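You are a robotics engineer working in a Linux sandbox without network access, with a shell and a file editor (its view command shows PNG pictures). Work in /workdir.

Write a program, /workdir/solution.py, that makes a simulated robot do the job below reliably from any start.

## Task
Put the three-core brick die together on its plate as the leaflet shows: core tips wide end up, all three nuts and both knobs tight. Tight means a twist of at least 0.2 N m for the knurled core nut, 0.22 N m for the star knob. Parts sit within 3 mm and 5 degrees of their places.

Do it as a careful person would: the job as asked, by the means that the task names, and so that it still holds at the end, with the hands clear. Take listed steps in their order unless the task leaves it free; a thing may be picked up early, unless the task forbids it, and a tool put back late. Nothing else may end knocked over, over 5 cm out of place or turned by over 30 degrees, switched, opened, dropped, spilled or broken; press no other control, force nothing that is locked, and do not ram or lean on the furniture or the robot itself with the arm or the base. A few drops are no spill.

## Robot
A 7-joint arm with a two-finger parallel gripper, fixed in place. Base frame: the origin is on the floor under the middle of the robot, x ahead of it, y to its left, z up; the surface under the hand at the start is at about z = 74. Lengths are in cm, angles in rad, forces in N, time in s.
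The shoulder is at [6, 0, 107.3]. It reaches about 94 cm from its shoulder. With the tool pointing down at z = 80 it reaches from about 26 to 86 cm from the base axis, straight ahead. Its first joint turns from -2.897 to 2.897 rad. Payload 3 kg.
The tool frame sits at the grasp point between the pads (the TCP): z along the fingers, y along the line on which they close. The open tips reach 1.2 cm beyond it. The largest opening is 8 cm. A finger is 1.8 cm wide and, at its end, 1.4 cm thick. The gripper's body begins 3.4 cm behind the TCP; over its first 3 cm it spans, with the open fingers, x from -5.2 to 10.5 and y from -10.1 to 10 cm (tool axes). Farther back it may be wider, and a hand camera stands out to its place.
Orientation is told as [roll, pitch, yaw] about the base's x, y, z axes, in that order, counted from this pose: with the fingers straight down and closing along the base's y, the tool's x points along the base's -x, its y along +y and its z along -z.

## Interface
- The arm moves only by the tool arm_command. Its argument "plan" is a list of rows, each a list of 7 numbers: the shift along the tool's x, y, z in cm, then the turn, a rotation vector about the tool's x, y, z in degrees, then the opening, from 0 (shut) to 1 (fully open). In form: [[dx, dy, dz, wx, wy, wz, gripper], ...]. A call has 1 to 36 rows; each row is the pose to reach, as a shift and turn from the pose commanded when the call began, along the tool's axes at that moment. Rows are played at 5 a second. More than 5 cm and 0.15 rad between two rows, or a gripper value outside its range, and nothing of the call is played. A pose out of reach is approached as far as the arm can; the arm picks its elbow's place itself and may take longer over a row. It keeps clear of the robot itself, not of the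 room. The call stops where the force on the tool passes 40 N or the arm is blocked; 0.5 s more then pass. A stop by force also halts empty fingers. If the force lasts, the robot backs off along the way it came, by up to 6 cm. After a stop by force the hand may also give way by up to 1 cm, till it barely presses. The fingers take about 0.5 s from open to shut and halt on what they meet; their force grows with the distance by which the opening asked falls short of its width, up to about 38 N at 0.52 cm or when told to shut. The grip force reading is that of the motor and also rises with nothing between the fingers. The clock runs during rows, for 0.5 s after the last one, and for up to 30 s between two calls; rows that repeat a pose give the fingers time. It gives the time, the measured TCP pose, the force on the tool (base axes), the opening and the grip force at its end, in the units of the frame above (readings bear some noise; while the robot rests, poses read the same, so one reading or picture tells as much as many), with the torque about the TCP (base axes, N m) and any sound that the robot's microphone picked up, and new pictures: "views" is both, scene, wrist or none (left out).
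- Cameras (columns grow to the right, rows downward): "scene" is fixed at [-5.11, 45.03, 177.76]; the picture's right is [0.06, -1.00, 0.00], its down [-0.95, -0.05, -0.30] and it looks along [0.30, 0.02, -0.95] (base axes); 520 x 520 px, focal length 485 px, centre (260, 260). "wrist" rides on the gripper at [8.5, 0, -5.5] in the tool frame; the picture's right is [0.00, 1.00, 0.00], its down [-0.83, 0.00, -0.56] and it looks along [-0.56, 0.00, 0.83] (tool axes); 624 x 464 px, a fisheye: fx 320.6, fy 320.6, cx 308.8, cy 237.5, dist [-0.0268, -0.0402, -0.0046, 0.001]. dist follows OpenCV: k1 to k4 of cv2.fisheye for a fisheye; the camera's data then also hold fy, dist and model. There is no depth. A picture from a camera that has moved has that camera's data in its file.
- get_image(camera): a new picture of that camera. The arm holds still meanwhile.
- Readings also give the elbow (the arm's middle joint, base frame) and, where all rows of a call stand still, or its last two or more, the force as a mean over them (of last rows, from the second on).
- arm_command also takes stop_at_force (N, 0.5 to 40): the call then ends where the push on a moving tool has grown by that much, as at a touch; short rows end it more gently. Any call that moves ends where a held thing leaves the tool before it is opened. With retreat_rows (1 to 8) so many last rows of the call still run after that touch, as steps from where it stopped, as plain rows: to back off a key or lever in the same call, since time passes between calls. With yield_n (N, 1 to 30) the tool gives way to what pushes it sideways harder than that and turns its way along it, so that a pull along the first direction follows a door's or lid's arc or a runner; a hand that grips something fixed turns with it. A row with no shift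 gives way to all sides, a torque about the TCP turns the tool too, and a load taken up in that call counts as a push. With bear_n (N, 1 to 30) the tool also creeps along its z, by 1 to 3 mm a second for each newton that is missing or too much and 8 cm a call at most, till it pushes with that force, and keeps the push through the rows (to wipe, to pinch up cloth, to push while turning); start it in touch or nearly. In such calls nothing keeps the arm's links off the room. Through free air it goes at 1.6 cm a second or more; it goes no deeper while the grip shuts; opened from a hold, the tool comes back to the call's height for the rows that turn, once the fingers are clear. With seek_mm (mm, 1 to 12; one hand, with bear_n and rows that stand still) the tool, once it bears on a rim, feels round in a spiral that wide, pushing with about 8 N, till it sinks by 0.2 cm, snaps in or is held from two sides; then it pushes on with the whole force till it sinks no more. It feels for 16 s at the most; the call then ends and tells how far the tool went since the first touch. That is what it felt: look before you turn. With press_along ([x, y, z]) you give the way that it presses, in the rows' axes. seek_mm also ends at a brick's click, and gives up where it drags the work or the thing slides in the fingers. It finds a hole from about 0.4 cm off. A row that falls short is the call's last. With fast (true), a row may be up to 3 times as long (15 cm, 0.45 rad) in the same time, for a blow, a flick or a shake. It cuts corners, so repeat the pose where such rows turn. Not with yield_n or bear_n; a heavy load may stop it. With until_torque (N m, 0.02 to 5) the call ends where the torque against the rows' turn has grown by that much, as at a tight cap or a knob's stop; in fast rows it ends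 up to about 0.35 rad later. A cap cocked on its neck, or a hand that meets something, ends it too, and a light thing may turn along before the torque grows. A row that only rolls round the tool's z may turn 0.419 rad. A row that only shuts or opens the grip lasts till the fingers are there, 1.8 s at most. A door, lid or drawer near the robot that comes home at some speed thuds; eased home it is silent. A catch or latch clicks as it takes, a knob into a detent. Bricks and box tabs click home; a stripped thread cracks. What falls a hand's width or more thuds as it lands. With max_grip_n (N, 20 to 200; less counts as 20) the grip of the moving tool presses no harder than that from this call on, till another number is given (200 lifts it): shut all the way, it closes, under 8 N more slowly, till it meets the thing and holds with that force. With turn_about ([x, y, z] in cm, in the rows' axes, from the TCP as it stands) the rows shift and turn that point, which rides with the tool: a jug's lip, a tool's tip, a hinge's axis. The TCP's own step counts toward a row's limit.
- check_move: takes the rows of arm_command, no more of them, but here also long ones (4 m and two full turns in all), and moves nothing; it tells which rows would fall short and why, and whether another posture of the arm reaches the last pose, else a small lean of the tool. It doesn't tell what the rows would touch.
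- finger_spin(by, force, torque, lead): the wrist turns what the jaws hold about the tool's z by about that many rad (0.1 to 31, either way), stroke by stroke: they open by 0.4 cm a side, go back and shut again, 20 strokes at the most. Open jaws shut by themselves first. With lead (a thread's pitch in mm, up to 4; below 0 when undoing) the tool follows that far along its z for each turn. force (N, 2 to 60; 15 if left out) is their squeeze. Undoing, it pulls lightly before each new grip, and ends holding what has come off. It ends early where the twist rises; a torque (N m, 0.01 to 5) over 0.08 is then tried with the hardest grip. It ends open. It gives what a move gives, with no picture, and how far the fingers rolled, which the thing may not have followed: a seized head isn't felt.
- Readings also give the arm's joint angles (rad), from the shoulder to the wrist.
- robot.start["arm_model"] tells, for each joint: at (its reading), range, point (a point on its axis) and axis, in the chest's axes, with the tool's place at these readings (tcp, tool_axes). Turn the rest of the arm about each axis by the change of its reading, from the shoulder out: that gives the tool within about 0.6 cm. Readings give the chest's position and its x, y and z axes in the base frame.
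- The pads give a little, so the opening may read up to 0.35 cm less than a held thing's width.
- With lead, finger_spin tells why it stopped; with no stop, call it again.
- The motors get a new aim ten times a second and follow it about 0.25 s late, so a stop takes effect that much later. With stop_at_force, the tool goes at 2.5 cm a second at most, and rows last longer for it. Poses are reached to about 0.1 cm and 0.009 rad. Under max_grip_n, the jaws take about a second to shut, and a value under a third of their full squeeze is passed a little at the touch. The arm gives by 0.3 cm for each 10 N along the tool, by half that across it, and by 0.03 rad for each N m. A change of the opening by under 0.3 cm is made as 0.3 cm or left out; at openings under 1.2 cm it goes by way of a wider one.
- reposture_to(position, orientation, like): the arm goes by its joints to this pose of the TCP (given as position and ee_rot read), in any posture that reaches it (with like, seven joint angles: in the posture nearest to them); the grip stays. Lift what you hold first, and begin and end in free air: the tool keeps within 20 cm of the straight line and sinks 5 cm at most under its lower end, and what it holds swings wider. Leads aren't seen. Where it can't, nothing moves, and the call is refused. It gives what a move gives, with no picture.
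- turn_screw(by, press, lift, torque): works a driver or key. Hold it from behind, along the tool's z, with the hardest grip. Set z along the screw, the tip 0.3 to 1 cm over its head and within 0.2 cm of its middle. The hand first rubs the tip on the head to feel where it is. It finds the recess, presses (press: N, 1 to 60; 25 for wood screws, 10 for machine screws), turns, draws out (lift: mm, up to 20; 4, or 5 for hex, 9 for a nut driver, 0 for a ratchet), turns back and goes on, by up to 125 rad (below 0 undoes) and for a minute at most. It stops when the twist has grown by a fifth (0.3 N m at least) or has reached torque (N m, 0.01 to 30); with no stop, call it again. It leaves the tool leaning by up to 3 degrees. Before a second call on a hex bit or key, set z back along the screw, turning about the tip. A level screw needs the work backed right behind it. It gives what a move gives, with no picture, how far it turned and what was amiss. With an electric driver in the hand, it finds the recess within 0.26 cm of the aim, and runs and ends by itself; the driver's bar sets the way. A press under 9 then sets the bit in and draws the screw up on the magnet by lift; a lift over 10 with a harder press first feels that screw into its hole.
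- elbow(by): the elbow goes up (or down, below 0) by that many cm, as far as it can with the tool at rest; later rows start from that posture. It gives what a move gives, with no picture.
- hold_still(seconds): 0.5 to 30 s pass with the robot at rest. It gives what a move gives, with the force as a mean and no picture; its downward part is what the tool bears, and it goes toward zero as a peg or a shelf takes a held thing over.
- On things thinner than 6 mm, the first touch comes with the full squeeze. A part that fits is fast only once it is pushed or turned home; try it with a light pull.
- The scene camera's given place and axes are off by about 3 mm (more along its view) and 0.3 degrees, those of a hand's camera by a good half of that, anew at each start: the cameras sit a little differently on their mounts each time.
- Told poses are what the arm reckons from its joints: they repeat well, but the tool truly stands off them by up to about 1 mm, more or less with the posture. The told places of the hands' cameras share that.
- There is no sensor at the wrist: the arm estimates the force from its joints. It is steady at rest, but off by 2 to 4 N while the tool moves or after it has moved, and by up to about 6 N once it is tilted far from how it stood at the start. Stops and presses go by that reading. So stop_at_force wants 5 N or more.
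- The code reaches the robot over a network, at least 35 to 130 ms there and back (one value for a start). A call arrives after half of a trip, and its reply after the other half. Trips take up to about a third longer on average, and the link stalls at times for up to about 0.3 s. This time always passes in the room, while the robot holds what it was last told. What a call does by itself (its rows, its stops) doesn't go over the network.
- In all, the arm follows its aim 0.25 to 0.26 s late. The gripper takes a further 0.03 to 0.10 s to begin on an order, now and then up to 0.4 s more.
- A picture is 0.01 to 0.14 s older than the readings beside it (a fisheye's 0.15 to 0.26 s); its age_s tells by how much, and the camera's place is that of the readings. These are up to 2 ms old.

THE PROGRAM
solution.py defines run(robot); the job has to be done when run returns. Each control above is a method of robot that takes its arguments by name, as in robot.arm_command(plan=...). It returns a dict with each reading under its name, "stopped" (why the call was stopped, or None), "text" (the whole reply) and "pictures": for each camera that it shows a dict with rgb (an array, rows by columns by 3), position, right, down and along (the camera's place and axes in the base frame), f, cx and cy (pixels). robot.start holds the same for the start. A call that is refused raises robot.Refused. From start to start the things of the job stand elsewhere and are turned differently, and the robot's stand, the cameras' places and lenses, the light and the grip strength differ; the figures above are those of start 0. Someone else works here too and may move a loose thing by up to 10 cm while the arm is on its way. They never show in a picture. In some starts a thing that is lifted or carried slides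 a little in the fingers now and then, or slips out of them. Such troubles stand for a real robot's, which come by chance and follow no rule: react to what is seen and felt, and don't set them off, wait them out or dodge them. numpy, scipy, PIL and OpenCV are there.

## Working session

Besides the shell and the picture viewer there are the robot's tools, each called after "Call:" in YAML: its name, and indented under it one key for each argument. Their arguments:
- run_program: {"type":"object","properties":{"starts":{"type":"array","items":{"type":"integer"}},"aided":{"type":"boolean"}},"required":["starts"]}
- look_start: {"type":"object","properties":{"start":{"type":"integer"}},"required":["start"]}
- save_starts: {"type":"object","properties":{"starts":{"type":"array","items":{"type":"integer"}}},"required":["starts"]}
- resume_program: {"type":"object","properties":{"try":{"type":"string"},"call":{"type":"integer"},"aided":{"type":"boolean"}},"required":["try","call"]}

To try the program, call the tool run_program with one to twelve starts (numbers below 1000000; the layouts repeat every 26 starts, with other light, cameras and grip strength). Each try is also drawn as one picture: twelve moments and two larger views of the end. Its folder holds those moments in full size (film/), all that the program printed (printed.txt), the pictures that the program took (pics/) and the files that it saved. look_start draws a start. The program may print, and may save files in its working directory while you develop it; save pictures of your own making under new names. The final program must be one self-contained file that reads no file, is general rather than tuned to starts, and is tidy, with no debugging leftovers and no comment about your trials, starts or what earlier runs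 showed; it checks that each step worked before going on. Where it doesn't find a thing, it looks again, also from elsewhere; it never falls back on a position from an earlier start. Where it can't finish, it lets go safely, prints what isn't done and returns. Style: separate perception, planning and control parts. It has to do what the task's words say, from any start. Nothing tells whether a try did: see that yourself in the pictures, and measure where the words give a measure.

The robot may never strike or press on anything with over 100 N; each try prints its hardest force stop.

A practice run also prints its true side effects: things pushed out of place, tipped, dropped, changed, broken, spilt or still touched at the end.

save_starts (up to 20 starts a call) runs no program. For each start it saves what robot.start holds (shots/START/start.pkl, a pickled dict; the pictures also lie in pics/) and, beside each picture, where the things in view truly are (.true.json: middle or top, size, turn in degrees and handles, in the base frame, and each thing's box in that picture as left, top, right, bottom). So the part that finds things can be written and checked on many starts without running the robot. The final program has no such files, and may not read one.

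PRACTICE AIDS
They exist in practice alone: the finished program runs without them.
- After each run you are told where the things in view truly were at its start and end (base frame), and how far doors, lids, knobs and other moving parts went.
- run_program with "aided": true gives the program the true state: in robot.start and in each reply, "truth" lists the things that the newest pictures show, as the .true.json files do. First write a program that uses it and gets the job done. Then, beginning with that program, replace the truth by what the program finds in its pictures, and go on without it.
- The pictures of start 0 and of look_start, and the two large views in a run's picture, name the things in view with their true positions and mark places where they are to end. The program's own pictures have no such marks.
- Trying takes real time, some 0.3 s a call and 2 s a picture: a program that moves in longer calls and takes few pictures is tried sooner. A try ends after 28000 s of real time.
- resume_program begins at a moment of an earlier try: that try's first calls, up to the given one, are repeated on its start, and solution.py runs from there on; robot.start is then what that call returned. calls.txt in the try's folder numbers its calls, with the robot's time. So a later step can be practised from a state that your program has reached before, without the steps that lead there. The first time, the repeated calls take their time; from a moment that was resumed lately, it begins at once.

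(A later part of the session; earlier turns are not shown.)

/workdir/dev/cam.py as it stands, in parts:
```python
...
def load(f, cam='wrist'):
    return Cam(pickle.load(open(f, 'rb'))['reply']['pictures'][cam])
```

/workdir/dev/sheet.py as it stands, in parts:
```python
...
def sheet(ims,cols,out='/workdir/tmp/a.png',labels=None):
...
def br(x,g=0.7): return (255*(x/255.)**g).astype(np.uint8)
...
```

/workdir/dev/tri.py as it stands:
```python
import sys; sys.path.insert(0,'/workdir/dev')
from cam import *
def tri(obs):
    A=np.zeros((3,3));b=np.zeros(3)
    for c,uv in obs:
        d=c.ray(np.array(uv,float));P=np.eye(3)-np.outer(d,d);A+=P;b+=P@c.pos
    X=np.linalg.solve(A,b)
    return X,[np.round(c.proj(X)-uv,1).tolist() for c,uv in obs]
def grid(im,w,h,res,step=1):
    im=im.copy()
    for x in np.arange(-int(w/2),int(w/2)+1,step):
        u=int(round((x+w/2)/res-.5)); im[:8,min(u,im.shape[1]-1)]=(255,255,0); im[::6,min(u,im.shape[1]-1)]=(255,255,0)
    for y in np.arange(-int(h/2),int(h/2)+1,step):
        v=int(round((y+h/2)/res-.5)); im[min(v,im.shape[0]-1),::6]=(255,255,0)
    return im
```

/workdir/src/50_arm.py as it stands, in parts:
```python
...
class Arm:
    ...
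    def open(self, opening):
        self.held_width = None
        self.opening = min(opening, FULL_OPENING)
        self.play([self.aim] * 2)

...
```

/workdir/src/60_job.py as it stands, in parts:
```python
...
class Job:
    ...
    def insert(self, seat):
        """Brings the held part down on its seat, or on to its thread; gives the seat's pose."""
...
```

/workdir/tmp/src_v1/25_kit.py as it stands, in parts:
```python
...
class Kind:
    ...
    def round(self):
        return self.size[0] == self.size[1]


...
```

Call:
run_program:
  starts: [261,262,264,266,268,269,270,271,272,276,281,283]

```text
start 261: the program ran to its end; ended at 1823 s after 457 calls; force stops 0; side effects: none; picture: runs/036_start261/film.png
truly, at the start (base frame, cm): core bridge middle [22.6, 41.0, 77.1], turned -48.0 degrees; core sleeve middle [30.8, 18.6, 74.9], turned 113.0 degrees; core tip middle [42.1, 24.6, 75.1], turned -76.0 degrees; core sleeve middle [56.3, 28.0, 74.9], turned -169.0 degrees; core tip middle [52.7, 36.9, 75.1], turned 98.0 degrees; core sleeve middle [66.1, 10.1, 74.9], turned -30.0 degrees; core tip middle [61.7, 36.1, 75.1], turned 114.0 degrees; short liner middle [8.9, 78.8, 75.5], turned 20.0 degrees; short liner middle [2.7, 47.1, 75.5], turned -59.0 degrees; short liner middle [37.6, 65.8, 75.5], turned -19.0 degrees; short liner middle [23.0, 72.6, 75.5], turned 103.0 degrees; long liner middle [5.5, 58.7, 75.5], turned -37.0 degrees; clamp bar middle [17.8, 30.0, 74.5], turned -52.0 degrees; long liner middle [12.0, 64.9, 75.5], turned -82.0 degrees; clamp bar middle [23.8, 32.7, 74.5], turned -46.0 degrees; knurled core nut middle [60.7, 16.8, 74.6], turned 116.0 degrees
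truly, at the end (base frame, cm): core bridge middle [34.5, 48.6, 78.0], turned -45.0 degrees; core tip middle [29.4, 53.7, 79.0], turned -80.0 degrees; core tip middle [39.5, 43.4, 79.0], turned 157.0 degrees; core tip middle [34.5, 48.6, 79.0], turned 109.0 degrees; short liner middle [44.0, 48.7, 77.7], turned -45.0 degrees; short liner middle [34.3, 39.0, 77.7], turned -45.0 degrees; short liner middle [24.8, 48.5, 77.7], turned 135.0 degrees; short liner middle [34.6, 58.2, 77.7], turned 135.0 degrees; long liner middle [44.0, 38.9, 77.7], turned -135.0 degrees; clamp bar middle [29.5, 43.8, 79.7], turned -45.0 degrees; long liner middle [24.8, 58.2, 77.7], turned -135.0 degrees; clamp bar middle [39.4, 53.4, 79.7], turned -45.0 degrees; knurled core nut middle [34.5, 48.6, 80.8], turned 75.0 degrees; knurled core nut middle [29.4, 53.7, 80.8], turned 81.0 degrees; knurled core nut middle [39.5, 43.4, 80.8], turned -46.0 degrees; star knob middle [29.6, 43.7, 81.0], turned 65.0 degrees
Trying again at the long liner: the part slipped out of the fingers.
The die is assembled.

start 262: the program ran to its end; ended at 1956 s after 465 calls; force stops 0; side effects: none; picture: runs/036_start262/film.png
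truly, at the start (base frame, cm): core bridge middle [34.9, 35.7, 77.1], turned -44.0 degrees; core sleeve middle [67.3, 43.4, 74.9], turned -175.0 degrees; core tip middle [59.8, 21.9, 75.1], turned -15.0 degrees; core sleeve middle [55.8, 27.3, 74.9], turned 40.0 degrees; core tip middle [69.2, 24.9, 75.1], turned 85.0 degrees; core sleeve middle [62.0, 50.9, 74.9], turned 10.0 degrees; core tip middle [85.6, 29.2, 75.1], turned -46.0 degrees; short liner middle [26.7, 62.2, 75.5], turned -49.0 degrees; short liner middle [35.2, 70.7, 75.5], turned 140.0 degrees; short liner middle [18.5, 61.8, 75.5], turned -56.0 degrees; short liner middle [24.9, 82.1, 75.5], turned 80.0 degrees; long liner middle [12.5, 49.6, 75.5], turned -29.0 degrees; clamp bar middle [28.9, 27.8, 74.5], turned -47.0 degrees; long liner middle [16.8, 54.4, 75.5], turned -48.0 degrees; clamp bar middle [31.8, 32.5, 74.5], turned -41.0 degrees; knurled core nut middle [49.4, 23.5, 74.6], turned 56.0 degrees
truly, at the end (base frame, cm): core bridge middle [45.1, 45.0, 78.0], turned -45.0 degrees; core tip middle [40.0, 50.1, 79.0], turned -19.0 degrees; core tip middle [45.1, 44.9, 79.0], turned 83.0 degrees; core tip middle [50.2, 39.8, 79.0], turned 174.0 degrees; short liner middle [44.9, 35.4, 77.7], turned -45.0 degrees; short liner middle [45.2, 54.6, 77.7], turned 135.0 degrees; short liner middle [35.5, 44.8, 77.7], turned -45.0 degrees; short liner middle [54.6, 45.1, 77.7], turned 135.0 degrees; long liner middle [35.4, 54.6, 77.7], turned -135.0 degrees; clamp bar middle [40.1, 40.2, 79.7], turned -45.0 degrees; long liner middle [54.7, 35.4, 77.7], turned -135.0 degrees; clamp bar middle [50.0, 49.9, 79.7], turned -45.0 degrees; knurled core nut middle [40.0, 50.1, 80.8], turned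 21.0 degrees; knurled core nut middle [45.1, 45.0, 80.8], turned -40.0 degrees; knurled core nut middle [50.1, 39.9, 80.8], turned 94.0 degrees; star knob middle [49.9, 49.9, 81.0], turned -177.0 degrees
A core nut was turned with the hardest grip, but its torque could not be felt.
The die is assembled.

start 264: the program ran to its end; ended at 1684 s after 456 calls; force stops 0; side effects: none; picture: runs/036_start264/film.png
truly, at the start (base frame, cm): core bridge middle [29.1, 36.1, 77.1], turned -48.0 degrees; core sleeve middle [65.3, 34.3, 74.9], turned 8.0 degrees; core tip middle [51.9, 13.9, 75.1], turned -134.0 degrees; core sleeve middle [47.4, 52.3, 74.9], turned -90.0 degrees; core tip middle [57.9, 30.9, 75.1], turned 128.0 degrees; core sleeve middle [79.5, 26.4, 74.9], turned -150.0 degrees; core tip middle [65.7, 28.2, 75.1], turned -41.0 degrees; short liner middle [20.9, 68.8, 75.5], turned 143.0 degrees; short liner middle [17.3, 62.2, 75.5], turned -19.0 degrees; short liner middle [26.5, 70.2, 75.5], turned 137.0 degrees; short liner middle [29.6, 78.6, 75.5], turned -79.0 degrees; long liner middle [-2.0, 60.5, 75.5], turned 133.0 degrees; clamp bar middle [20.8, 29.7, 74.5], turned 131.0 degrees; long liner middle [9.3, 57.3, 75.5], turned -53.0 degrees; clamp bar middle [24.0, 33.8, 74.5], turned -46.0 degrees; knurled core nut middle [41.5, 13.5, 74.6], turned -112.0 degrees
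truly, at the end (base frame, cm): core bridge middle [38.0, 45.1, 78.0], turned -45.0 degrees; core tip middle [32.9, 50.2, 79.0], turned -135.0 degrees; core tip middle [37.9, 45.0, 79.0], turned 112.0 degrees; core tip middle [43.0, 40.0, 79.0], turned -42.0 degrees; short liner middle [37.8, 35.5, 77.7], turned 135.0 degrees; short liner middle [28.4, 44.9, 77.7], turned 135.0 degrees; short liner middle [38.1, 54.7, 77.7], turned 135.0 degrees; short liner middle [47.5, 45.2, 77.7], turned -45.0 degrees; long liner middle [28.4, 54.7, 77.7], turned 45.0 degrees; clamp bar middle [33.1, 40.2, 79.7], turned 135.0 degrees; long liner middle [47.6, 35.4, 77.7], turned -135.0 degrees; clamp bar middle [42.9, 50.0, 79.7], turned -45.0 degrees; knurled core nut middle [32.9, 50.2, 80.8], turned -107.0 degrees; knurled core nut middle [38.0, 45.1, 80.8], turned -163.0 degrees; knurled core nut middle [43.0, 39.9, 80.8], turned -24.0 degrees; star knob middle [42.9, 49.9, 81.0], turned 0.0 degrees
Trying again at the core tip: the core tip is not between the fingers.
Trying again at the short liner: the part slipped out of the fingers.
Trying again at the clamp bar: the part slipped out of the fingers.
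Trying again at the clamp bar: the part slipped out of the fingers.
The die is assembled.

start 266: the program ran to its end; ended at 1864 s after 474 calls; force stops 0; side effects: none; picture: runs/036_start266/film.png
truly, at the start (base frame, cm): core bridge middle [29.6, 34.8, 77.1], turned -50.0 degrees; core sleeve middle [56.5, 14.4, 74.9], turned -151.0 degrees; core tip middle [53.0, 17.7, 75.1], turned -59.0 degrees; core sleeve middle [80.7, 19.8, 74.9], turned 50.0 degrees; core tip middle [50.7, 25.5, 75.1], turned -42.0 degrees; core sleeve middle [41.3, 18.8, 74.9], turned -72.0 degrees; core tip middle [65.9, 35.8, 75.1], turned -151.0 degrees; short liner middle [21.7, 83.1, 75.5], turned -161.0 degrees; short liner middle [18.0, 62.5, 75.5], turned 119.0 degrees; short liner middle [20.3, 69.1, 75.5], turned -42.0 degrees; short liner middle [26.9, 72.9, 75.5], turned -26.0 degrees; long liner middle [7.6, 52.3, 75.5], turned -39.0 degrees; clamp bar middle [12.9, 37.7, 74.5], turned -50.0 degrees; long liner middle [8.3, 58.6, 75.5], turned -51.0 degrees; clamp bar middle [25.5, 32.5, 74.5], turned -45.0 degrees; knurled core nut middle [59.4, 4.8, 74.6], turned -54.0 degrees
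truly, at the end (base frame, cm): core bridge middle [37.9, 45.1, 78.0], turned -45.0 degrees; core sleeve middle [37.9, 45.1, 77.0], turned -109.0 degrees; core tip middle [32.9, 50.2, 79.0], turned -66.0 degrees; core sleeve middle [43.0, 40.0, 77.0], turned 48.0 degrees; core tip middle [37.9, 45.1, 79.0], turned -33.0 degrees; core sleeve middle [32.9, 50.2, 77.0], turned -74.0 degrees; core tip middle [43.0, 40.0, 79.0], turned -156.0 degrees; short liner middle [47.6, 45.2, 77.7], turned 135.0 degrees; short liner middle [28.4, 45.0, 77.7], turned 135.0 degrees; short liner middle [37.8, 35.4, 77.7], turned -45.0 degrees; short liner middle [38.1, 54.7, 77.7], turned -45.0 degrees; long liner middle [47.6, 35.4, 77.7], turned -135.0 degrees; clamp bar middle [12.9, 37.7, 74.5], turned -50.0 degrees; long liner middle [28.4, 54.7, 77.7], turned -135.0 degrees; clamp bar middle [27.0, 26.4, 74.5], turned -44.0 degrees; knurled core nut middle [32.9, 50.2, 80.8], turned -69.0 degrees
Trying again at the long liner: the long liner sits askew in the fingers.
Trying again at the long liner: the long liner sits askew in the fingers.
Trying again at the long liner: the part slipped out of the fingers.
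Trying again at the long liner: the long liner is not between the fingers.
Trying again at the long liner: the part slipped out of the fingers.
Trying again at the long liner: the long liner is not between the fingers.
Trying again at the long liner: the long liner sits askew in the fingers.
Trying again at the long liner: the part slipped out of the fingers.
Stopped: the long liner could not be mounted. Not mounted: long liner, clamp bar, clamp bar, star knob, star knob.

start 268: the program ran to its end; ended at 1711 s after 448 calls; force stops 1, the hardest at 40 N; side effects: none; picture: runs/036_start268/film.png
truly, at the start (base frame, cm): core bridge middle [41.6, 13.8, 77.1], turned -87.0 degrees; core sleeve middle [45.1, -14.9, 74.9], turned 44.0 degrees; core tip middle [57.7, -17.5, 75.1], turned -76.0 degrees; core sleeve middle [66.5, -1.6, 74.9], turned -178.0 degrees; core tip middle [63.2, -17.2, 75.1], turned -85.0 degrees; core sleeve middle [47.7, -21.7, 74.9], turned 35.0 degrees; core tip middle [70.7, -29.2, 75.1], turned 16.0 degrees; short liner middle [71.4, 38.8, 75.5], turned 65.0 degrees; short liner middle [49.2, 31.8, 75.5], turned 62.0 degrees; short liner middle [57.9, 35.2, 75.5], turned -81.0 degrees; short liner middle [64.6, 31.8, 75.5], turned -86.0 degrees; long liner middle [41.3, 38.8, 75.5], turned 78.0 degrees; clamp bar middle [31.7, -1.4, 74.5], turned 88.0 degrees; long liner middle [34.0, 35.0, 75.5], turned 84.0 degrees; clamp bar middle [35.7, 7.6, 74.5], turned -90.0 degrees; knurled core nut middle [39.7, -16.5, 74.6], turned 13.0 degrees
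truly, at the end (base frame, cm): core bridge middle [53.7, 5.0, 78.0], turned -90.0 degrees; core tip middle [53.7, 5.0, 79.0], turned -89.0 degrees; core tip middle [53.7, 12.2, 79.0], turned -78.0 degrees; core tip middle [53.7, -2.2, 79.0], turned 13.0 degrees; short liner middle [60.6, 11.6, 77.7], turned 90.0 degrees; short liner middle [46.8, 11.6, 77.7], turned 90.0 degrees; short liner middle [46.8, -1.7, 77.7], turned -90.0 degrees; short liner middle [60.6, -1.7, 77.7], turned -90.0 degrees; long liner middle [53.6, -8.6, 77.7], turned 0.0 degrees; clamp bar middle [46.8, 5.0, 79.7], turned 90.0 degrees; long liner middle [53.7, 18.6, 77.7], turned 0.0 degrees; clamp bar middle [60.6, 4.9, 79.7], turned -90.0 degrees; knurled core nut middle [53.7, 12.2, 80.8], turned -28.0 degrees; knurled core nut middle [53.7, 5.0, 80.8], turned -109.0 degrees; knurled core nut middle [53.7, -2.2, 80.8], turned 163.0 degrees; star knob middle [46.8, 5.0, 81.0], turned 164.0 degrees
Trying again at the core nut: the core nut is not between the fingers.
The die is assembled.

start 269: the program ran to its end; ended at 1893 s after 526 calls; force stops 0; side effects: none; picture: runs/036_start269/film.png
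truly, at the start (base frame, cm): core bridge middle [39.7, -25.2, 77.1], turned -137.0 degrees; core sleeve middle [51.7, -49.6, 74.9], turned 177.0 degrees; core tip middle [23.2, -52.6, 75.1], turned 159.0 degrees; core sleeve middle [13.8, -36.2, 74.9], turned 19.0 degrees; core tip middle [32.3, -48.3, 75.1], turned 25.0 degrees; core sleeve middle [27.4, -73.2, 74.9], turned -95.0 degrees; core tip middle [38.7, -73.2, 75.1], turned -49.0 degrees; short liner middle [81.6, -26.9, 75.5], turned 18.0 degrees; short liner middle [70.9, -7.7, 75.5], turned 65.0 degrees; short liner middle [69.5, -18.8, 75.5], turned -138.0 degrees; short liner middle [75.4, -21.8, 75.5], turned -133.0 degrees; long liner middle [49.9, -5.2, 75.5], turned -124.0 degrees; clamp bar middle [25.1, -22.4, 74.5], turned 46.0 degrees; long liner middle [58.7, -4.3, 75.5], turned -140.0 degrees; clamp bar middle [33.6, -23.0, 74.5], turned -136.0 degrees; knurled core nut middle [11.1, -52.1, 74.6], turned 111.0 degrees
truly, at the end (base frame, cm): core bridge middle [48.6, -34.5, 78.0], turned -135.0 degrees; core tip middle [53.7, -29.4, 79.0], turned 154.0 degrees; core tip middle [48.6, -34.4, 79.0], turned 85.0 degrees; core tip middle [43.4, -39.5, 79.0], turned -43.0 degrees; short liner middle [58.2, -34.7, 77.7], turned 45.0 degrees; short liner middle [48.7, -44.1, 77.7], turned -135.0 degrees; short liner middle [48.4, -24.9, 77.7], turned -135.0 degrees; short liner middle [39.0, -34.3, 77.7], turned -135.0 degrees; long liner middle [38.9, -44.0, 77.7], turned 135.0 degrees; clamp bar middle [43.7, -29.5, 79.7], turned 45.0 degrees; long liner middle [58.2, -24.8, 77.7], turned 135.0 degrees; clamp bar middle [53.4, -39.4, 79.7], turned -135.0 degrees; knurled core nut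 middle [48.6, -34.5, 80.8], turned 87.0 degrees; knurled core nut middle [53.7, -29.4, 80.8], turned -169.0 degrees; knurled core nut middle [43.4, -39.5, 80.8], turned -143.0 degrees; star knob middle [43.7, -29.6, 81.0], turned -97.0 degrees
Trying again at the short liner: the short liner is not between the fingers.
Trying again at the short liner: the part slipped out of the fingers.
Trying again at the short liner: the part slipped out of the fingers.
Trying again at the short liner: the part slipped out of the fingers.
Trying again at the short liner: the part slipped out of the fingers.
The die is assembled.

start 270: the program ran to its end; ended at 1597 s after 411 calls; force stops 0; side effects: none; picture: runs/036_start270/film.png
truly, at the start (base frame, cm): core bridge middle [36.5, 35.0, 77.1], turned -41.0 degrees; core sleeve middle [72.7, 20.9, 74.9], turned 139.0 degrees; core tip middle [59.4, 14.4, 75.1], turned 50.0 degrees; core sleeve middle [69.4, 32.2, 74.9], turned 65.0 degrees; core tip middle [66.3, 23.8, 75.1], turned -35.0 degrees; core sleeve middle [46.3, 17.1, 74.9], turned -149.0 degrees; core tip middle [63.9, 30.0, 75.1], turned -172.0 degrees; short liner middle [15.0, 62.1, 75.5], turned 135.0 degrees; short liner middle [2.9, 55.8, 75.5], turned 136.0 degrees; short liner middle [25.0, 70.3, 75.5], turned -47.0 degrees; short liner middle [36.0, 75.0, 75.5], turned 64.0 degrees; long liner middle [12.2, 55.9, 75.5], turned -33.0 degrees; clamp bar middle [27.2, 28.4, 74.5], turned -42.0 degrees; long liner middle [15.9, 69.0, 75.5], turned 125.0 degrees; clamp bar middle [32.4, 30.8, 74.5], turned -46.0 degrees; knurled core nut middle [54.9, 9.1, 74.6], turned 84.0 degrees
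truly, at the end (base frame, cm): core bridge middle [45.1, 45.0, 78.0], turned -45.0 degrees; core tip middle [40.0, 50.1, 79.0], turned 50.0 degrees; core tip middle [45.1, 45.0, 79.0], turned -28.0 degrees; core tip middle [50.1, 39.9, 79.0], turned -172.0 degrees; short liner middle [45.2, 54.6, 77.7], turned 135.0 degrees; short liner middle [44.9, 35.5, 77.7], turned 135.0 degrees; short liner middle [35.5, 44.9, 77.7], turned -45.0 degrees; short liner middle [54.7, 45.1, 77.7], turned 135.0 degrees; long liner middle [35.4, 54.6, 77.7], turned -135.0 degrees; clamp bar middle [40.2, 40.2, 79.7], turned -45.0 degrees; long liner middle [54.7, 35.4, 77.7], turned 45.0 degrees; clamp bar middle [50.0, 49.9, 79.7], turned -45.0 degrees; knurled core nut middle [40.0, 50.1, 80.8], turned 62.0 degrees; knurled core nut middle [50.1, 39.9, 80.8], turned -32.0 degrees; knurled core nut middle [45.1, 45.0, 80.8], turned -77.0 degrees; star knob middle [49.9, 49.9, 81.0], turned -109.0 degrees
Trying again at the core tip: the core tip is not between the fingers.
The die is assembled.

start 271: the program ran to its end; ended at 2002 s after 451 calls; force stops 0; side effects: none; picture: runs/036_start271/film.png
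truly, at the start (base frame, cm): core bridge middle [34.7, -22.6, 77.1], turned -133.0 degrees; core sleeve middle [8.8, -62.0, 74.9], turned 134.0 degrees; core tip middle [21.1, -47.5, 75.1], turned -120.0 degrees; core sleeve middle [14.1, -37.9, 74.9], turned -93.0 degrees; core tip middle [28.7, -57.6, 75.1], turned -142.0 degrees; core sleeve middle [43.9, -53.1, 74.9], turned 147.0 degrees; core tip middle [32.1, -48.0, 75.1], turned -18.0 degrees; short liner middle [61.1, -6.8, 75.5], turned -131.0 degrees; short liner middle [65.3, -12.3, 75.5], turned -139.0 degrees; short liner middle [68.6, -21.7, 75.5], turned -76.0 degrees; short liner middle [81.5, -20.8, 75.5], turned 106.0 degrees; long liner middle [54.8, 4.0, 75.5], turned -135.0 degrees; clamp bar middle [18.7, -23.5, 74.5], turned -141.0 degrees; long liner middle [53.2, -4.3, 75.5], turned -142.0 degrees; clamp bar middle [33.6, -17.8, 74.5], turned -135.0 degrees; knurled core nut middle [23.9, -41.4, 74.6], turned -89.0 degrees
truly, at the end (base frame, cm): core bridge middle [45.1, -30.9, 78.0], turned -135.0 degrees; core tip middle [50.2, -25.8, 79.0], turned -125.0 degrees; core tip middle [45.1, -30.9, 79.0], turned -145.0 degrees; core tip middle [39.9, -35.9, 79.0], turned -88.0 degrees; short liner middle [35.4, -30.7, 77.7], turned -135.0 degrees; short liner middle [54.6, -31.1, 77.7], turned -135.0 degrees; short liner middle [45.2, -40.6, 77.7], turned -135.0 degrees; short liner middle [44.9, -21.3, 77.7], turned -135.0 degrees; long liner middle [54.7, -21.3, 77.7], turned 134.0 degrees; clamp bar middle [40.2, -26.0, 79.7], turned -135.0 degrees; long liner middle [35.4, -40.5, 77.7], turned 135.0 degrees; clamp bar middle [49.9, -35.7, 79.7], turned -135.0 degrees; knurled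 core nut middle [50.2, -25.8, 80.8], turned -85.0 degrees; knurled core nut middle [45.1, -30.9, 80.8], turned -133.0 degrees; knurled core nut middle [39.9, -35.9, 80.8], turned -27.0 degrees; star knob middle [49.9, -35.8, 81.0], turned 168.0 degrees
A core nut was turned with the hardest grip, but its torque could not be felt.
The die is assembled.

start 272: the program ran to its end; ended at 1683 s after 433 calls; force stops 0; side effects: none; picture: runs/036_start272/film.png
truly, at the start (base frame, cm): core bridge middle [39.7, -16.2, 77.1], turned -134.0 degrees; core sleeve middle [21.6, -35.8, 74.9], turned 98.0 degrees; core tip middle [22.4, -42.2, 75.1], turned 112.0 degrees; core sleeve middle [11.2, -46.4, 74.9], turned -21.0 degrees; core tip middle [35.1, -48.8, 75.1], turned -142.0 degrees; core sleeve middle [35.6, -58.8, 74.9], turned -20.0 degrees; core tip middle [27.4, -66.4, 75.1], turned 28.0 degrees; short liner middle [65.2, 0.8, 75.5], turned -153.0 degrees; short liner middle [78.1, -15.9, 75.5], turned 131.0 degrees; short liner middle [49.4, 8.5, 75.5], turned -116.0 degrees; short liner middle [67.6, -13.8, 75.5], turned -31.0 degrees; long liner middle [54.3, 4.7, 75.5], turned -129.0 degrees; clamp bar middle [28.8, -16.2, 74.5], turned -133.0 degrees; long liner middle [57.6, 1.2, 75.5], turned -134.0 degrees; clamp bar middle [35.4, -15.0, 74.5], turned -135.0 degrees; knurled core nut middle [28.0, -52.6, 74.6], turned 160.0 degrees
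truly, at the end (base frame, cm): core bridge middle [48.6, -27.3, 78.0], turned -135.0 degrees; core tip middle [53.7, -22.3, 79.0], turned 110.0 degrees; core tip middle [48.6, -27.3, 79.0], turned -113.0 degrees; core tip middle [43.5, -32.4, 79.0], turned 26.0 degrees; short liner middle [58.2, -27.6, 77.7], turned -135.0 degrees; short liner middle [48.5, -17.7, 77.7], turned -135.0 degrees; short liner middle [39.0, -27.2, 77.7], turned -135.0 degrees; short liner middle [48.7, -36.9, 77.7], turned 45.0 degrees; long liner middle [58.2, -17.7, 77.7], turned 135.0 degrees; clamp bar middle [43.6, -22.5, 79.7], turned -135.0 degrees; long liner middle [39.0, -36.9, 77.7], turned 135.0 degrees; clamp bar middle [53.5, -32.2, 79.7], turned -135.0 degrees; knurled core nut middle [48.6, -27.3, 80.8], turned 123.0 degrees; knurled core nut middle [53.7, -22.3, 80.8], turned -1.0 degrees; knurled core nut middle [43.5, -32.4, 80.8], turned 91.0 degrees; star knob middle [43.7, -22.5, 81.0], turned 5.0 degrees
The die is assembled.

start 276: the program ran to its end; ended at 1634 s after 423 calls; force stops 0; side effects: none; picture: runs/036_start276/film.png
truly, at the start (base frame, cm): core bridge middle [38.4, 34.1, 77.1], turned -48.0 degrees; core sleeve middle [66.4, 29.0, 74.9], turned 14.0 degrees; core tip middle [50.5, 10.2, 75.1], turned 72.0 degrees; core sleeve middle [70.9, 38.4, 74.9], turned 132.0 degrees; core tip middle [61.7, 24.3, 75.1], turned 59.0 degrees; core sleeve middle [64.0, 19.0, 74.9], turned 159.0 degrees; core tip middle [65.4, 35.5, 75.1], turned 120.0 degrees; short liner middle [25.5, 80.8, 75.5], turned 53.0 degrees; short liner middle [19.4, 66.3, 75.5], turned -55.0 degrees; short liner middle [28.2, 65.7, 75.5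], turned 132.0 degrees; short liner middle [39.9, 78.5, 75.5], turned -95.0 degrees; long liner middle [5.1, 60.3, 75.5], turned 17.0 degrees; clamp bar middle [22.4, 34.1, 74.5], turned -47.0 degrees; long liner middle [22.2, 52.2, 75.5], turned -125.0 degrees; clamp bar middle [31.9, 33.2, 74.5], turned -40.0 degrees; knurled core nut middle [43.5, 17.9, 74.6], turned 101.0 degrees
truly, at the end (base frame, cm): core bridge middle [45.0, 45.0, 78.0], turned -45.0 degrees; core sleeve middle [39.9, 50.1, 77.0], turned 14.0 degrees; core tip middle [39.9, 50.1, 79.0], turned 71.0 degrees; core sleeve middle [50.1, 39.9, 77.0], turned 133.0 degrees; core tip middle [44.9, 45.1, 79.0], turned 57.0 degrees; core sleeve middle [44.9, 45.1, 77.0], turned 144.0 degrees; core tip middle [50.0, 39.9, 79.0], turned 164.0 degrees; short liner middle [45.2, 54.7, 77.7], turned 135.0 degrees; short liner middle [35.5, 44.9, 77.7], turned -45.0 degrees; short liner middle [44.9, 35.4, 77.7], turned 135.0 degrees; short liner middle [54.7, 45.2, 77.7], turned -45.0 degrees; long liner middle [35.4, 54.6, 77.7], turned -135.0 degrees; clamp bar middle [40.1, 40.2, 79.7], turned -45.0 degrees; long liner middle [54.7, 35.4, 77.7], turned -135.0 degrees; clamp bar middle [49.9, 50.0, 79.7], turned -45.0 degrees; knurled core nut middle [39.9, 50.1, 80.8], turned 83.0 degrees
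The die is assembled.

start 281: the program ran to its end; ended at 1590 s after 408 calls; force stops 0; side effects: none; picture: runs/036_start281/film.png
truly, at the start (base frame, cm): core bridge middle [25.7, 39.3, 77.1], turned -44.0 degrees; core sleeve middle [39.0, 26.8, 74.9], turned -142.0 degrees; core tip middle [48.1, 12.4, 75.1], turned -23.0 degrees; core sleeve middle [73.0, 25.6, 74.9], turned 23.0 degrees; core tip middle [49.0, 21.2, 75.1], turned -14.0 degrees; core sleeve middle [68.8, 36.6, 74.9], turned -150.0 degrees; core tip middle [56.3, 23.9, 75.1], turned -61.0 degrees; short liner middle [15.4, 61.3, 75.5], turned -28.0 degrees; short liner middle [36.7, 65.8, 75.5], turned -25.0 degrees; short liner middle [28.3, 74.7, 75.5], turned -173.0 degrees; short liner middle [50.6, 51.6, 75.5], turned 117.0 degrees; long liner middle [1.8, 50.7, 75.5], turned -50.0 degrees; clamp bar middle [19.2, 30.2, 74.5], turned -44.0 degrees; long liner middle [6.2, 57.6, 75.5], turned -45.0 degrees; clamp bar middle [21.9, 33.2, 74.5], turned -43.0 degrees; knurled core nut middle [57.3, 30.8, 74.6], turned -62.0 degrees
truly, at the end (base frame, cm): core bridge middle [37.9, 45.1, 78.0], turned -45.0 degrees; core tip middle [32.8, 50.3, 79.0], turned -8.0 degrees; core tip middle [37.9, 45.2, 79.0], turned -33.0 degrees; core tip middle [42.9, 40.0, 79.0], turned -61.0 degrees; short liner middle [38.1, 54.7, 77.7], turned -45.0 degrees; short liner middle [28.4, 44.9, 77.7], turned 135.0 degrees; short liner middle [47.6, 45.2, 77.7], turned 135.0 degrees; short liner middle [37.9, 35.5, 77.7], turned 135.0 degrees; long liner middle [28.4, 54.7, 77.7], turned -135.0 degrees; clamp bar middle [33.1, 40.3, 79.7], turned -45.0 degrees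; long liner middle [47.6, 35.5, 77.7], turned -135.0 degrees; clamp bar middle [42.8, 50.0, 79.7], turned -45.0 degrees; knurled core nut middle [32.8, 50.2, 80.8], turned -80.0 degrees; knurled core nut middle [43.0, 40.0, 80.8], turned -46.0 degrees; knurled core nut middle [37.9, 45.1, 80.8], turned -34.0 degrees; star knob middle [33.1, 40.2, 81.0], turned -82.0 degrees
The die is assembled.

start 283: the program ran to its end; ended at 1675 s after 440 calls; force stops 0; side effects: none; picture: runs/036_start283/film.png
truly, at the start (base frame, cm): core bridge middle [48.4, 30.5, 77.1], turned -45.0 degrees; core sleeve middle [56.7, 16.3, 74.9], turned -19.0 degrees; core tip middle [62.7, 22.5, 75.1], turned 145.0 degrees; core sleeve middle [70.6, 33.2, 74.9], turned 170.0 degrees; core tip middle [74.5, 24.0, 75.1], turned -30.0 degrees; core sleeve middle [51.2, 17.9, 74.9], turned 62.0 degrees; core tip middle [71.0, 46.6, 75.1], turned -72.0 degrees; short liner middle [27.3, 62.9, 75.5], turned -46.0 degrees; short liner middle [23.2, 77.2, 75.5], turned -161.0 degrees; short liner middle [34.5, 63.8, 75.5], turned 140.0 degrees; short liner middle [46.0, 78.0, 75.5], turned 70.0 degrees; long liner middle [17.6, 51.0, 75.5], turned 99.0 degrees; clamp bar middle [32.0, 31.4, 74.5], turned -48.0 degrees; long liner middle [24.8, 55.2, 75.5], turned -44.0 degrees; clamp bar middle [39.4, 31.1, 74.5], turned -41.0 degrees; knurled core nut middle [72.4, 15.6, 74.6], turned 152.0 degrees
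truly, at the end (base frame, cm): core bridge middle [52.1, 45.1, 78.0], turned -45.0 degrees; core tip middle [52.1, 45.1, 79.0], turned 125.0 degrees; core tip middle [47.0, 50.2, 79.0], turned -17.0 degrees; core tip middle [57.1, 39.9, 79.0], turned 156.0 degrees; short liner middle [52.0, 35.5, 77.7], turned -45.0 degrees; short liner middle [42.5, 44.9, 77.7], turned 135.0 degrees; short liner middle [52.3, 54.6, 77.7], turned 135.0 degrees; short liner middle [61.7, 45.2, 77.7], turned -45.0 degrees; long liner middle [42.5, 54.7, 77.7], turned 45.0 degrees; clamp bar middle [57.0, 49.9, 79.7], turned -45.0 degrees; long liner middle [61.7, 35.5, 77.7], turned -135.0 degrees; clamp bar middle [47.2, 40.2, 79.7], turned -45.0 degrees; knurled core nut middle [47.0, 50.2, 80.8], turned 130.0 degrees; knurled core nut middle [52.1, 45.1, 80.8], turned 107.0 degrees; knurled core nut middle [57.1, 39.9, 80.8], turned -69.0 degrees; star knob middle [47.2, 40.2, 81.0], turned -137.0 degrees
Trying again at the core sleeve: the core sleeve is not between the fingers.
The die is assembled.
```

```bash
cd /workdir; ls runs/036_start266 runs/036_start266/pics | head -30; ls runs/036_start266/pics | wc -l; tail -150 runs/036_start266/calls.txt | cut -c1-220
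```

```text
runs/036_start266:
calls.txt
film
film.png
pics
printed.txt
solution.py

runs/036_start266/pics:
000_scene.json
000_scene.png
000_wrist.json
000_wrist.png
003_wrist.json
003_wrist.png
005_wrist.json
005_wrist.png
008_wrist.json
008_wrist.png
011_wrist.json
011_wrist.png
014_wrist.json
014_wrist.png
016_wrist.json
016_wrist.png
020_wrist.json
020_wrist.png
023_wrist.json
023_wrist.png
026_wrist.json
224
325 1477.1 s arm_command
326 1478.1 s arm_command
327 1479.8 s arm_command
328 1484.7 s arm_command
329 1485.7 s arm_command
330 1488.8 s arm_command
331 1490.6 s arm_command
332 1492.6 s arm_command
333 1494.0 s arm_command
334 1496.7 s arm_command
335 1497.7 s arm_command
336 1499.9 s arm_command
337 1502.5 s arm_command
338 1503.6 s arm_command
339 1505.0 s arm_command
340 1512.9 s arm_command
341 1517.7 s arm_command
342 1518.8 s arm_command
343 1520.2 s arm_command
344 1525.0 s arm_command
345 1526.3 s arm_command
346 1527.9 s arm_command
347 1528.9 s arm_command
348 1534.8 s arm_command
349 1535.9 s arm_command
350 1538.3 s arm_command
351 1540.9 s arm_command
352 1541.9 s arm_command
353 1543.4 s arm_command
354 1550.7 s arm_command
355 1551.7 s arm_command
356 1553.4 s arm_command
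357 1557.1 s arm_command
358 1558.7 s arm_command
359 1560.1 s arm_command
360 1561.2 s arm_command
361 1566.6 s arm_command
362 1567.6 s arm_command
363 1570.1 s arm_command
364 1572.9 s arm_command
365 1574.0 s arm_command
366 1575.5 s arm_command
367 1583.5 s arm_command
368 1589.2 s arm_command
369 1590.2 s arm_command
370 1591.9 s arm_command
371 1594.3 s arm_command
372 1595.3 s arm_command
373 1600.6 s arm_command
374 1601.6 s arm_command
375 1606.8 s arm_command
376 1607.8 s arm_command
377 1610.1 s arm_command
378 1612.3 s arm_command
379 1613.3 s arm_command
380 1614.6 s arm_command
381 1616.0 s arm_command
382 1618.2 s arm_command
383 1619.3 s arm_command
384 1621.2 s arm_command
385 1623.9 s arm_command
386 1625.0 s arm_command
387 1626.5 s arm_command
388 1631.6 s arm_command
389 1632.6 s arm_command
390 1634.4 s arm_command
391 1636.8 s arm_command
392 1637.8 s arm_command
393 1643.0 s arm_command
394 1644.0 s arm_command
395 1646.8 s arm_command
396 1648.2 s arm_command
397 1649.7 s arm_command
398 1651.5 s arm_command
399 1652.5 s arm_command
400 1654.7 s arm_command
401 1658.7 s arm_command
402 1659.7 s arm_command
403 1665.2 s arm_command
404 1666.2 s arm_command
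405 1674.7 s arm_command
406 1675.7 s arm_command
407 1677.7 s arm_command
408 1680.3 s arm_command
409 1681.3 s arm_command
410 1682.8 s arm_command
411 1683.9 s arm_command
412 1687.9 s arm_command
413 1688.9 s arm_command
414 1694.2 s arm_command
415 1695.2 s arm_command
416 1698.6 s arm_command
417 1701.2 s arm_command
418 1702.2 s arm_command
419 1703.8 s arm_command
420 1707.2 s arm_command
421 1709.0 s arm_command
422 1710.5 s arm_command
423 1712.5 s arm_command
424 1713.5 s arm_command
425 1719.7 s arm_command
426 1720.7 s arm_command
427 1725.5 s arm_command
428 1728.3 s arm_command
429 1729.3 s arm_command
430 1730.8 s arm_command
431 1731.8 s arm_command
432 1738.6 s arm_command
433 1739.6 s arm_command
434 1744.4 s arm_command
435 1745.5 s arm_command
436 1756.6 s arm_command
437 1757.7 s arm_command
438 1766.9 s arm_command
439 1770.1 s arm_command
440 1771.2 s arm_command
441 1778.2 s arm_command
442 1779.3 s arm_command
443 1786.7 s arm_command
444 1787.8 s arm_command
445 1793.1 s arm_command
446 1794.1 s arm_command
447 1801.7 s arm_command
448 1802.8 s arm_command
449 1807.8 s arm_command
450 1810.5 s arm_command
451 1811.5 s arm_command
452 1813.0 s arm_command
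453 1817.5 s arm_command
454 1818.5 s arm_command
455 1822.6 s arm_command
456 1824.6 s arm_command
457 1825.6 s arm_command
458 1826.9 s arm_command
459 1828.3 s arm_command
460 1831.9 s arm_command
461 1832.9 s arm_command
462 1835.8 s arm_command
463 1838.5 s arm_command
464 1839.5 s arm_command
465 1841.0 s arm_command
466 1847.7 s arm_command
467 1848.7 s arm_command
468 1850.5 s arm_command
469 1853.0 s arm_command
470 1854.0 s arm_command
471 1859.3 s arm_command
472 1860.3 s arm_command
473 1862.6 s arm_command
474 1864.2 s arm_command
```

View /workdir/runs/036_start266/film.png

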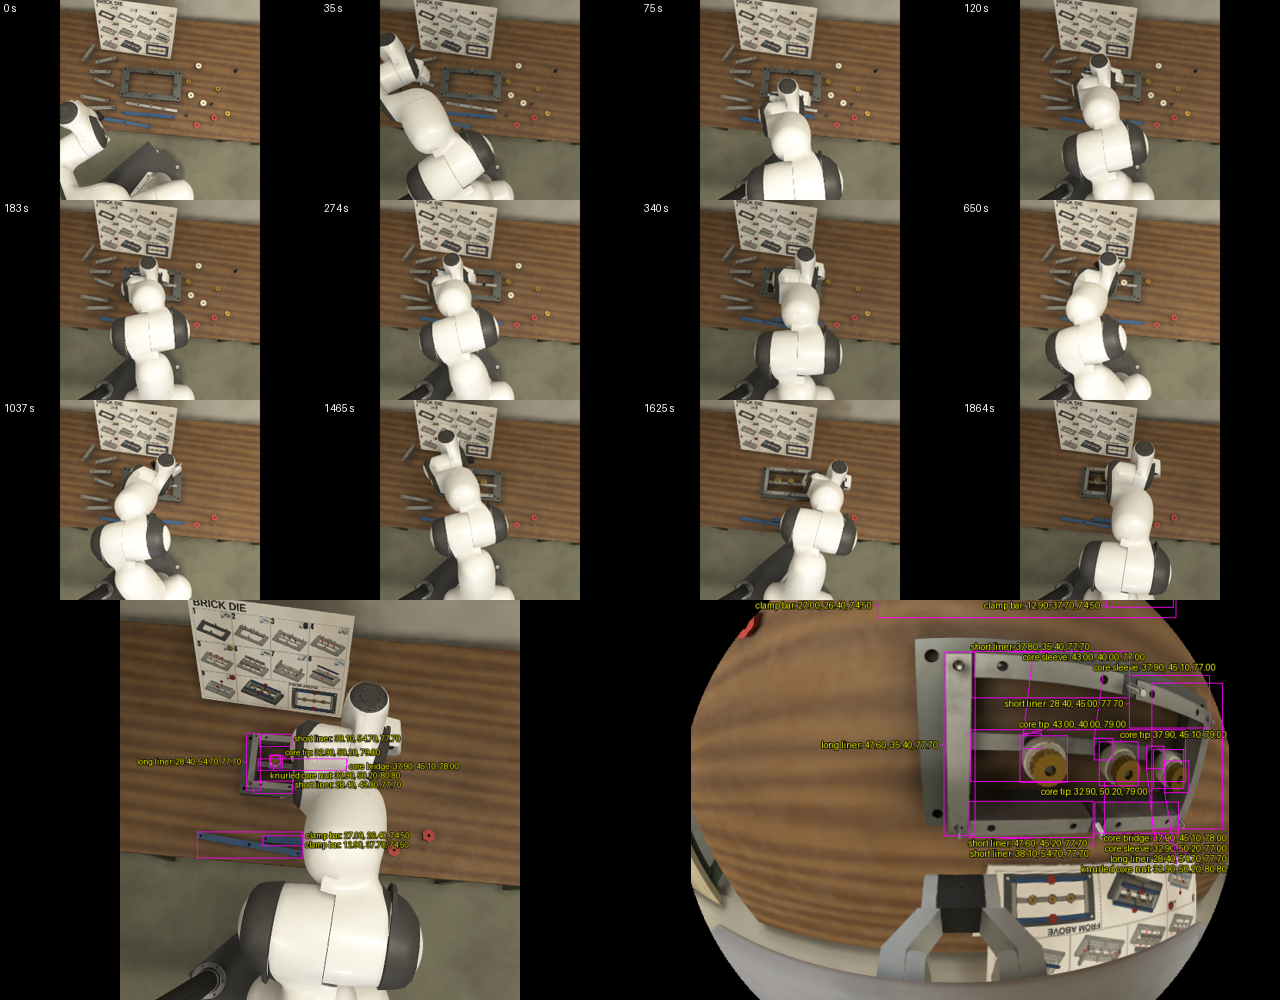

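```bash
cd /workdir && cat dev/sheet.py; ls runs/036_start266/pics/*wrist.png | awk -F/ '{print $4}' | cut -c1-3 | tr '\n' ' '; cat runs/036_start266/pics/326_wrist.json 2>/dev/null
```

```text
import sys; sys.path.insert(0,'/workdir/dev')
from tri import *
def sheet(ims,cols,out='/workdir/tmp/a.png',labels=None):
    h=max(i.shape[0] for i in ims);w=max(i.shape[1] for i in ims)
    rows=(len(ims)+cols-1)//cols
    S=np.zeros((rows*h,cols*w,3),np.uint8)
    for k,i in enumerate(ims):
        i=np.ascontiguousarray(i)
        if labels: cv2.putText(i,str(labels[k]),(3,14),0,0.5,(255,255,0),1)
        S[k//cols*h:k//cols*h+i.shape[0],k%cols*w:k%cols*w+i.shape[1]]=i
    cv2.imwrite(out,S[:,:,::-1])
def br(x,g=0.7): return (255*(x/255.)**g).astype(np.uint8)
def zoom(c,P,half=50,s=4):
    u,v=c.proj(np.array(P,float)); 
    im=cv2.getRectSubPix(c.rgb,(2*half,2*half),(float(u),float(v)))
    return cv2.resize(im,None,fx=s,fy=s,interpolation=cv2.INTER_CUBIC)
000 003 005 008 011 014 016 020 023 026 029 032 036 040 046 049 053 058 067 070 073 079 087 090 093 098 104 106 110 115 123 125 129 133 139 141 144 149 154 157 160 165 196 198 202 206 253 255 258 261 328 330 333 336 342 344 347 351 356 358 361 364 370 372 375 378 384 387 391 396 398 401 405 410 412 415 419 424 426 433 436 440 445 450 451 453 455 457 460 462 464 466 469 476 478 481 483 485 487 489 492 494 496 498 500 504 507 514 517 520 525 
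```

```bash
cd /workdir && cat > dev/ps.py <<'P'
import sys,glob,json,cv2,numpy as np
sys.path.insert(0,'/workdir/dev')
from sheet import sheet,br
d,a,b=sys.argv[1],int(sys.argv[2]),int(sys.argv[3]); cols=int(sys.argv[4]) if len(sys.argv)>4 else 4
out=sys.argv[5] if len(sys.argv)>5 else '/workdir/tmp/a.png'
ims=[];lab=[]
for f in sorted(glob.glob(f'/workdir/runs/{d}/pics/*_wrist.png')):
    n=int(f.split('/')[-1][:3])
    if a<=n<=b:
        im=br(cv2.imread(f)[:,:,::-1],0.8); s=1600/cols/624
        ims.append(cv2.resize(im,None,fx=s,fy=s,interpolation=cv2.INTER_AREA)); j=json.load(open(f[:-3]+'json'))
        lab.append('%d %s'%(n,np.round(j['position'],0).astype(int)))
sheet(ims,cols,out,lab)
P
python dev/ps.py 036_start266 370 436 4 tmp/a.png; python dev/ps.py 036_start266 440 525 5 tmp/b.png; cat runs/036_start266/pics/370_wrist.json
```

```text
{"position": [42.35, 50.53, 91.08], "right": [-0.7021, -0.712, 0.0033], "down": [-0.589, 0.5834, 0.5593], "along": [-0.4001, 0.3907, -0.829], "f": 320.6, "cx": 308.8, "cy": 237.5, "fy": 320.6, "dist": [-0.0268, -0.0402, -0.0046, 0.001], "model": "fisheye", "age_s": 0.243}
```

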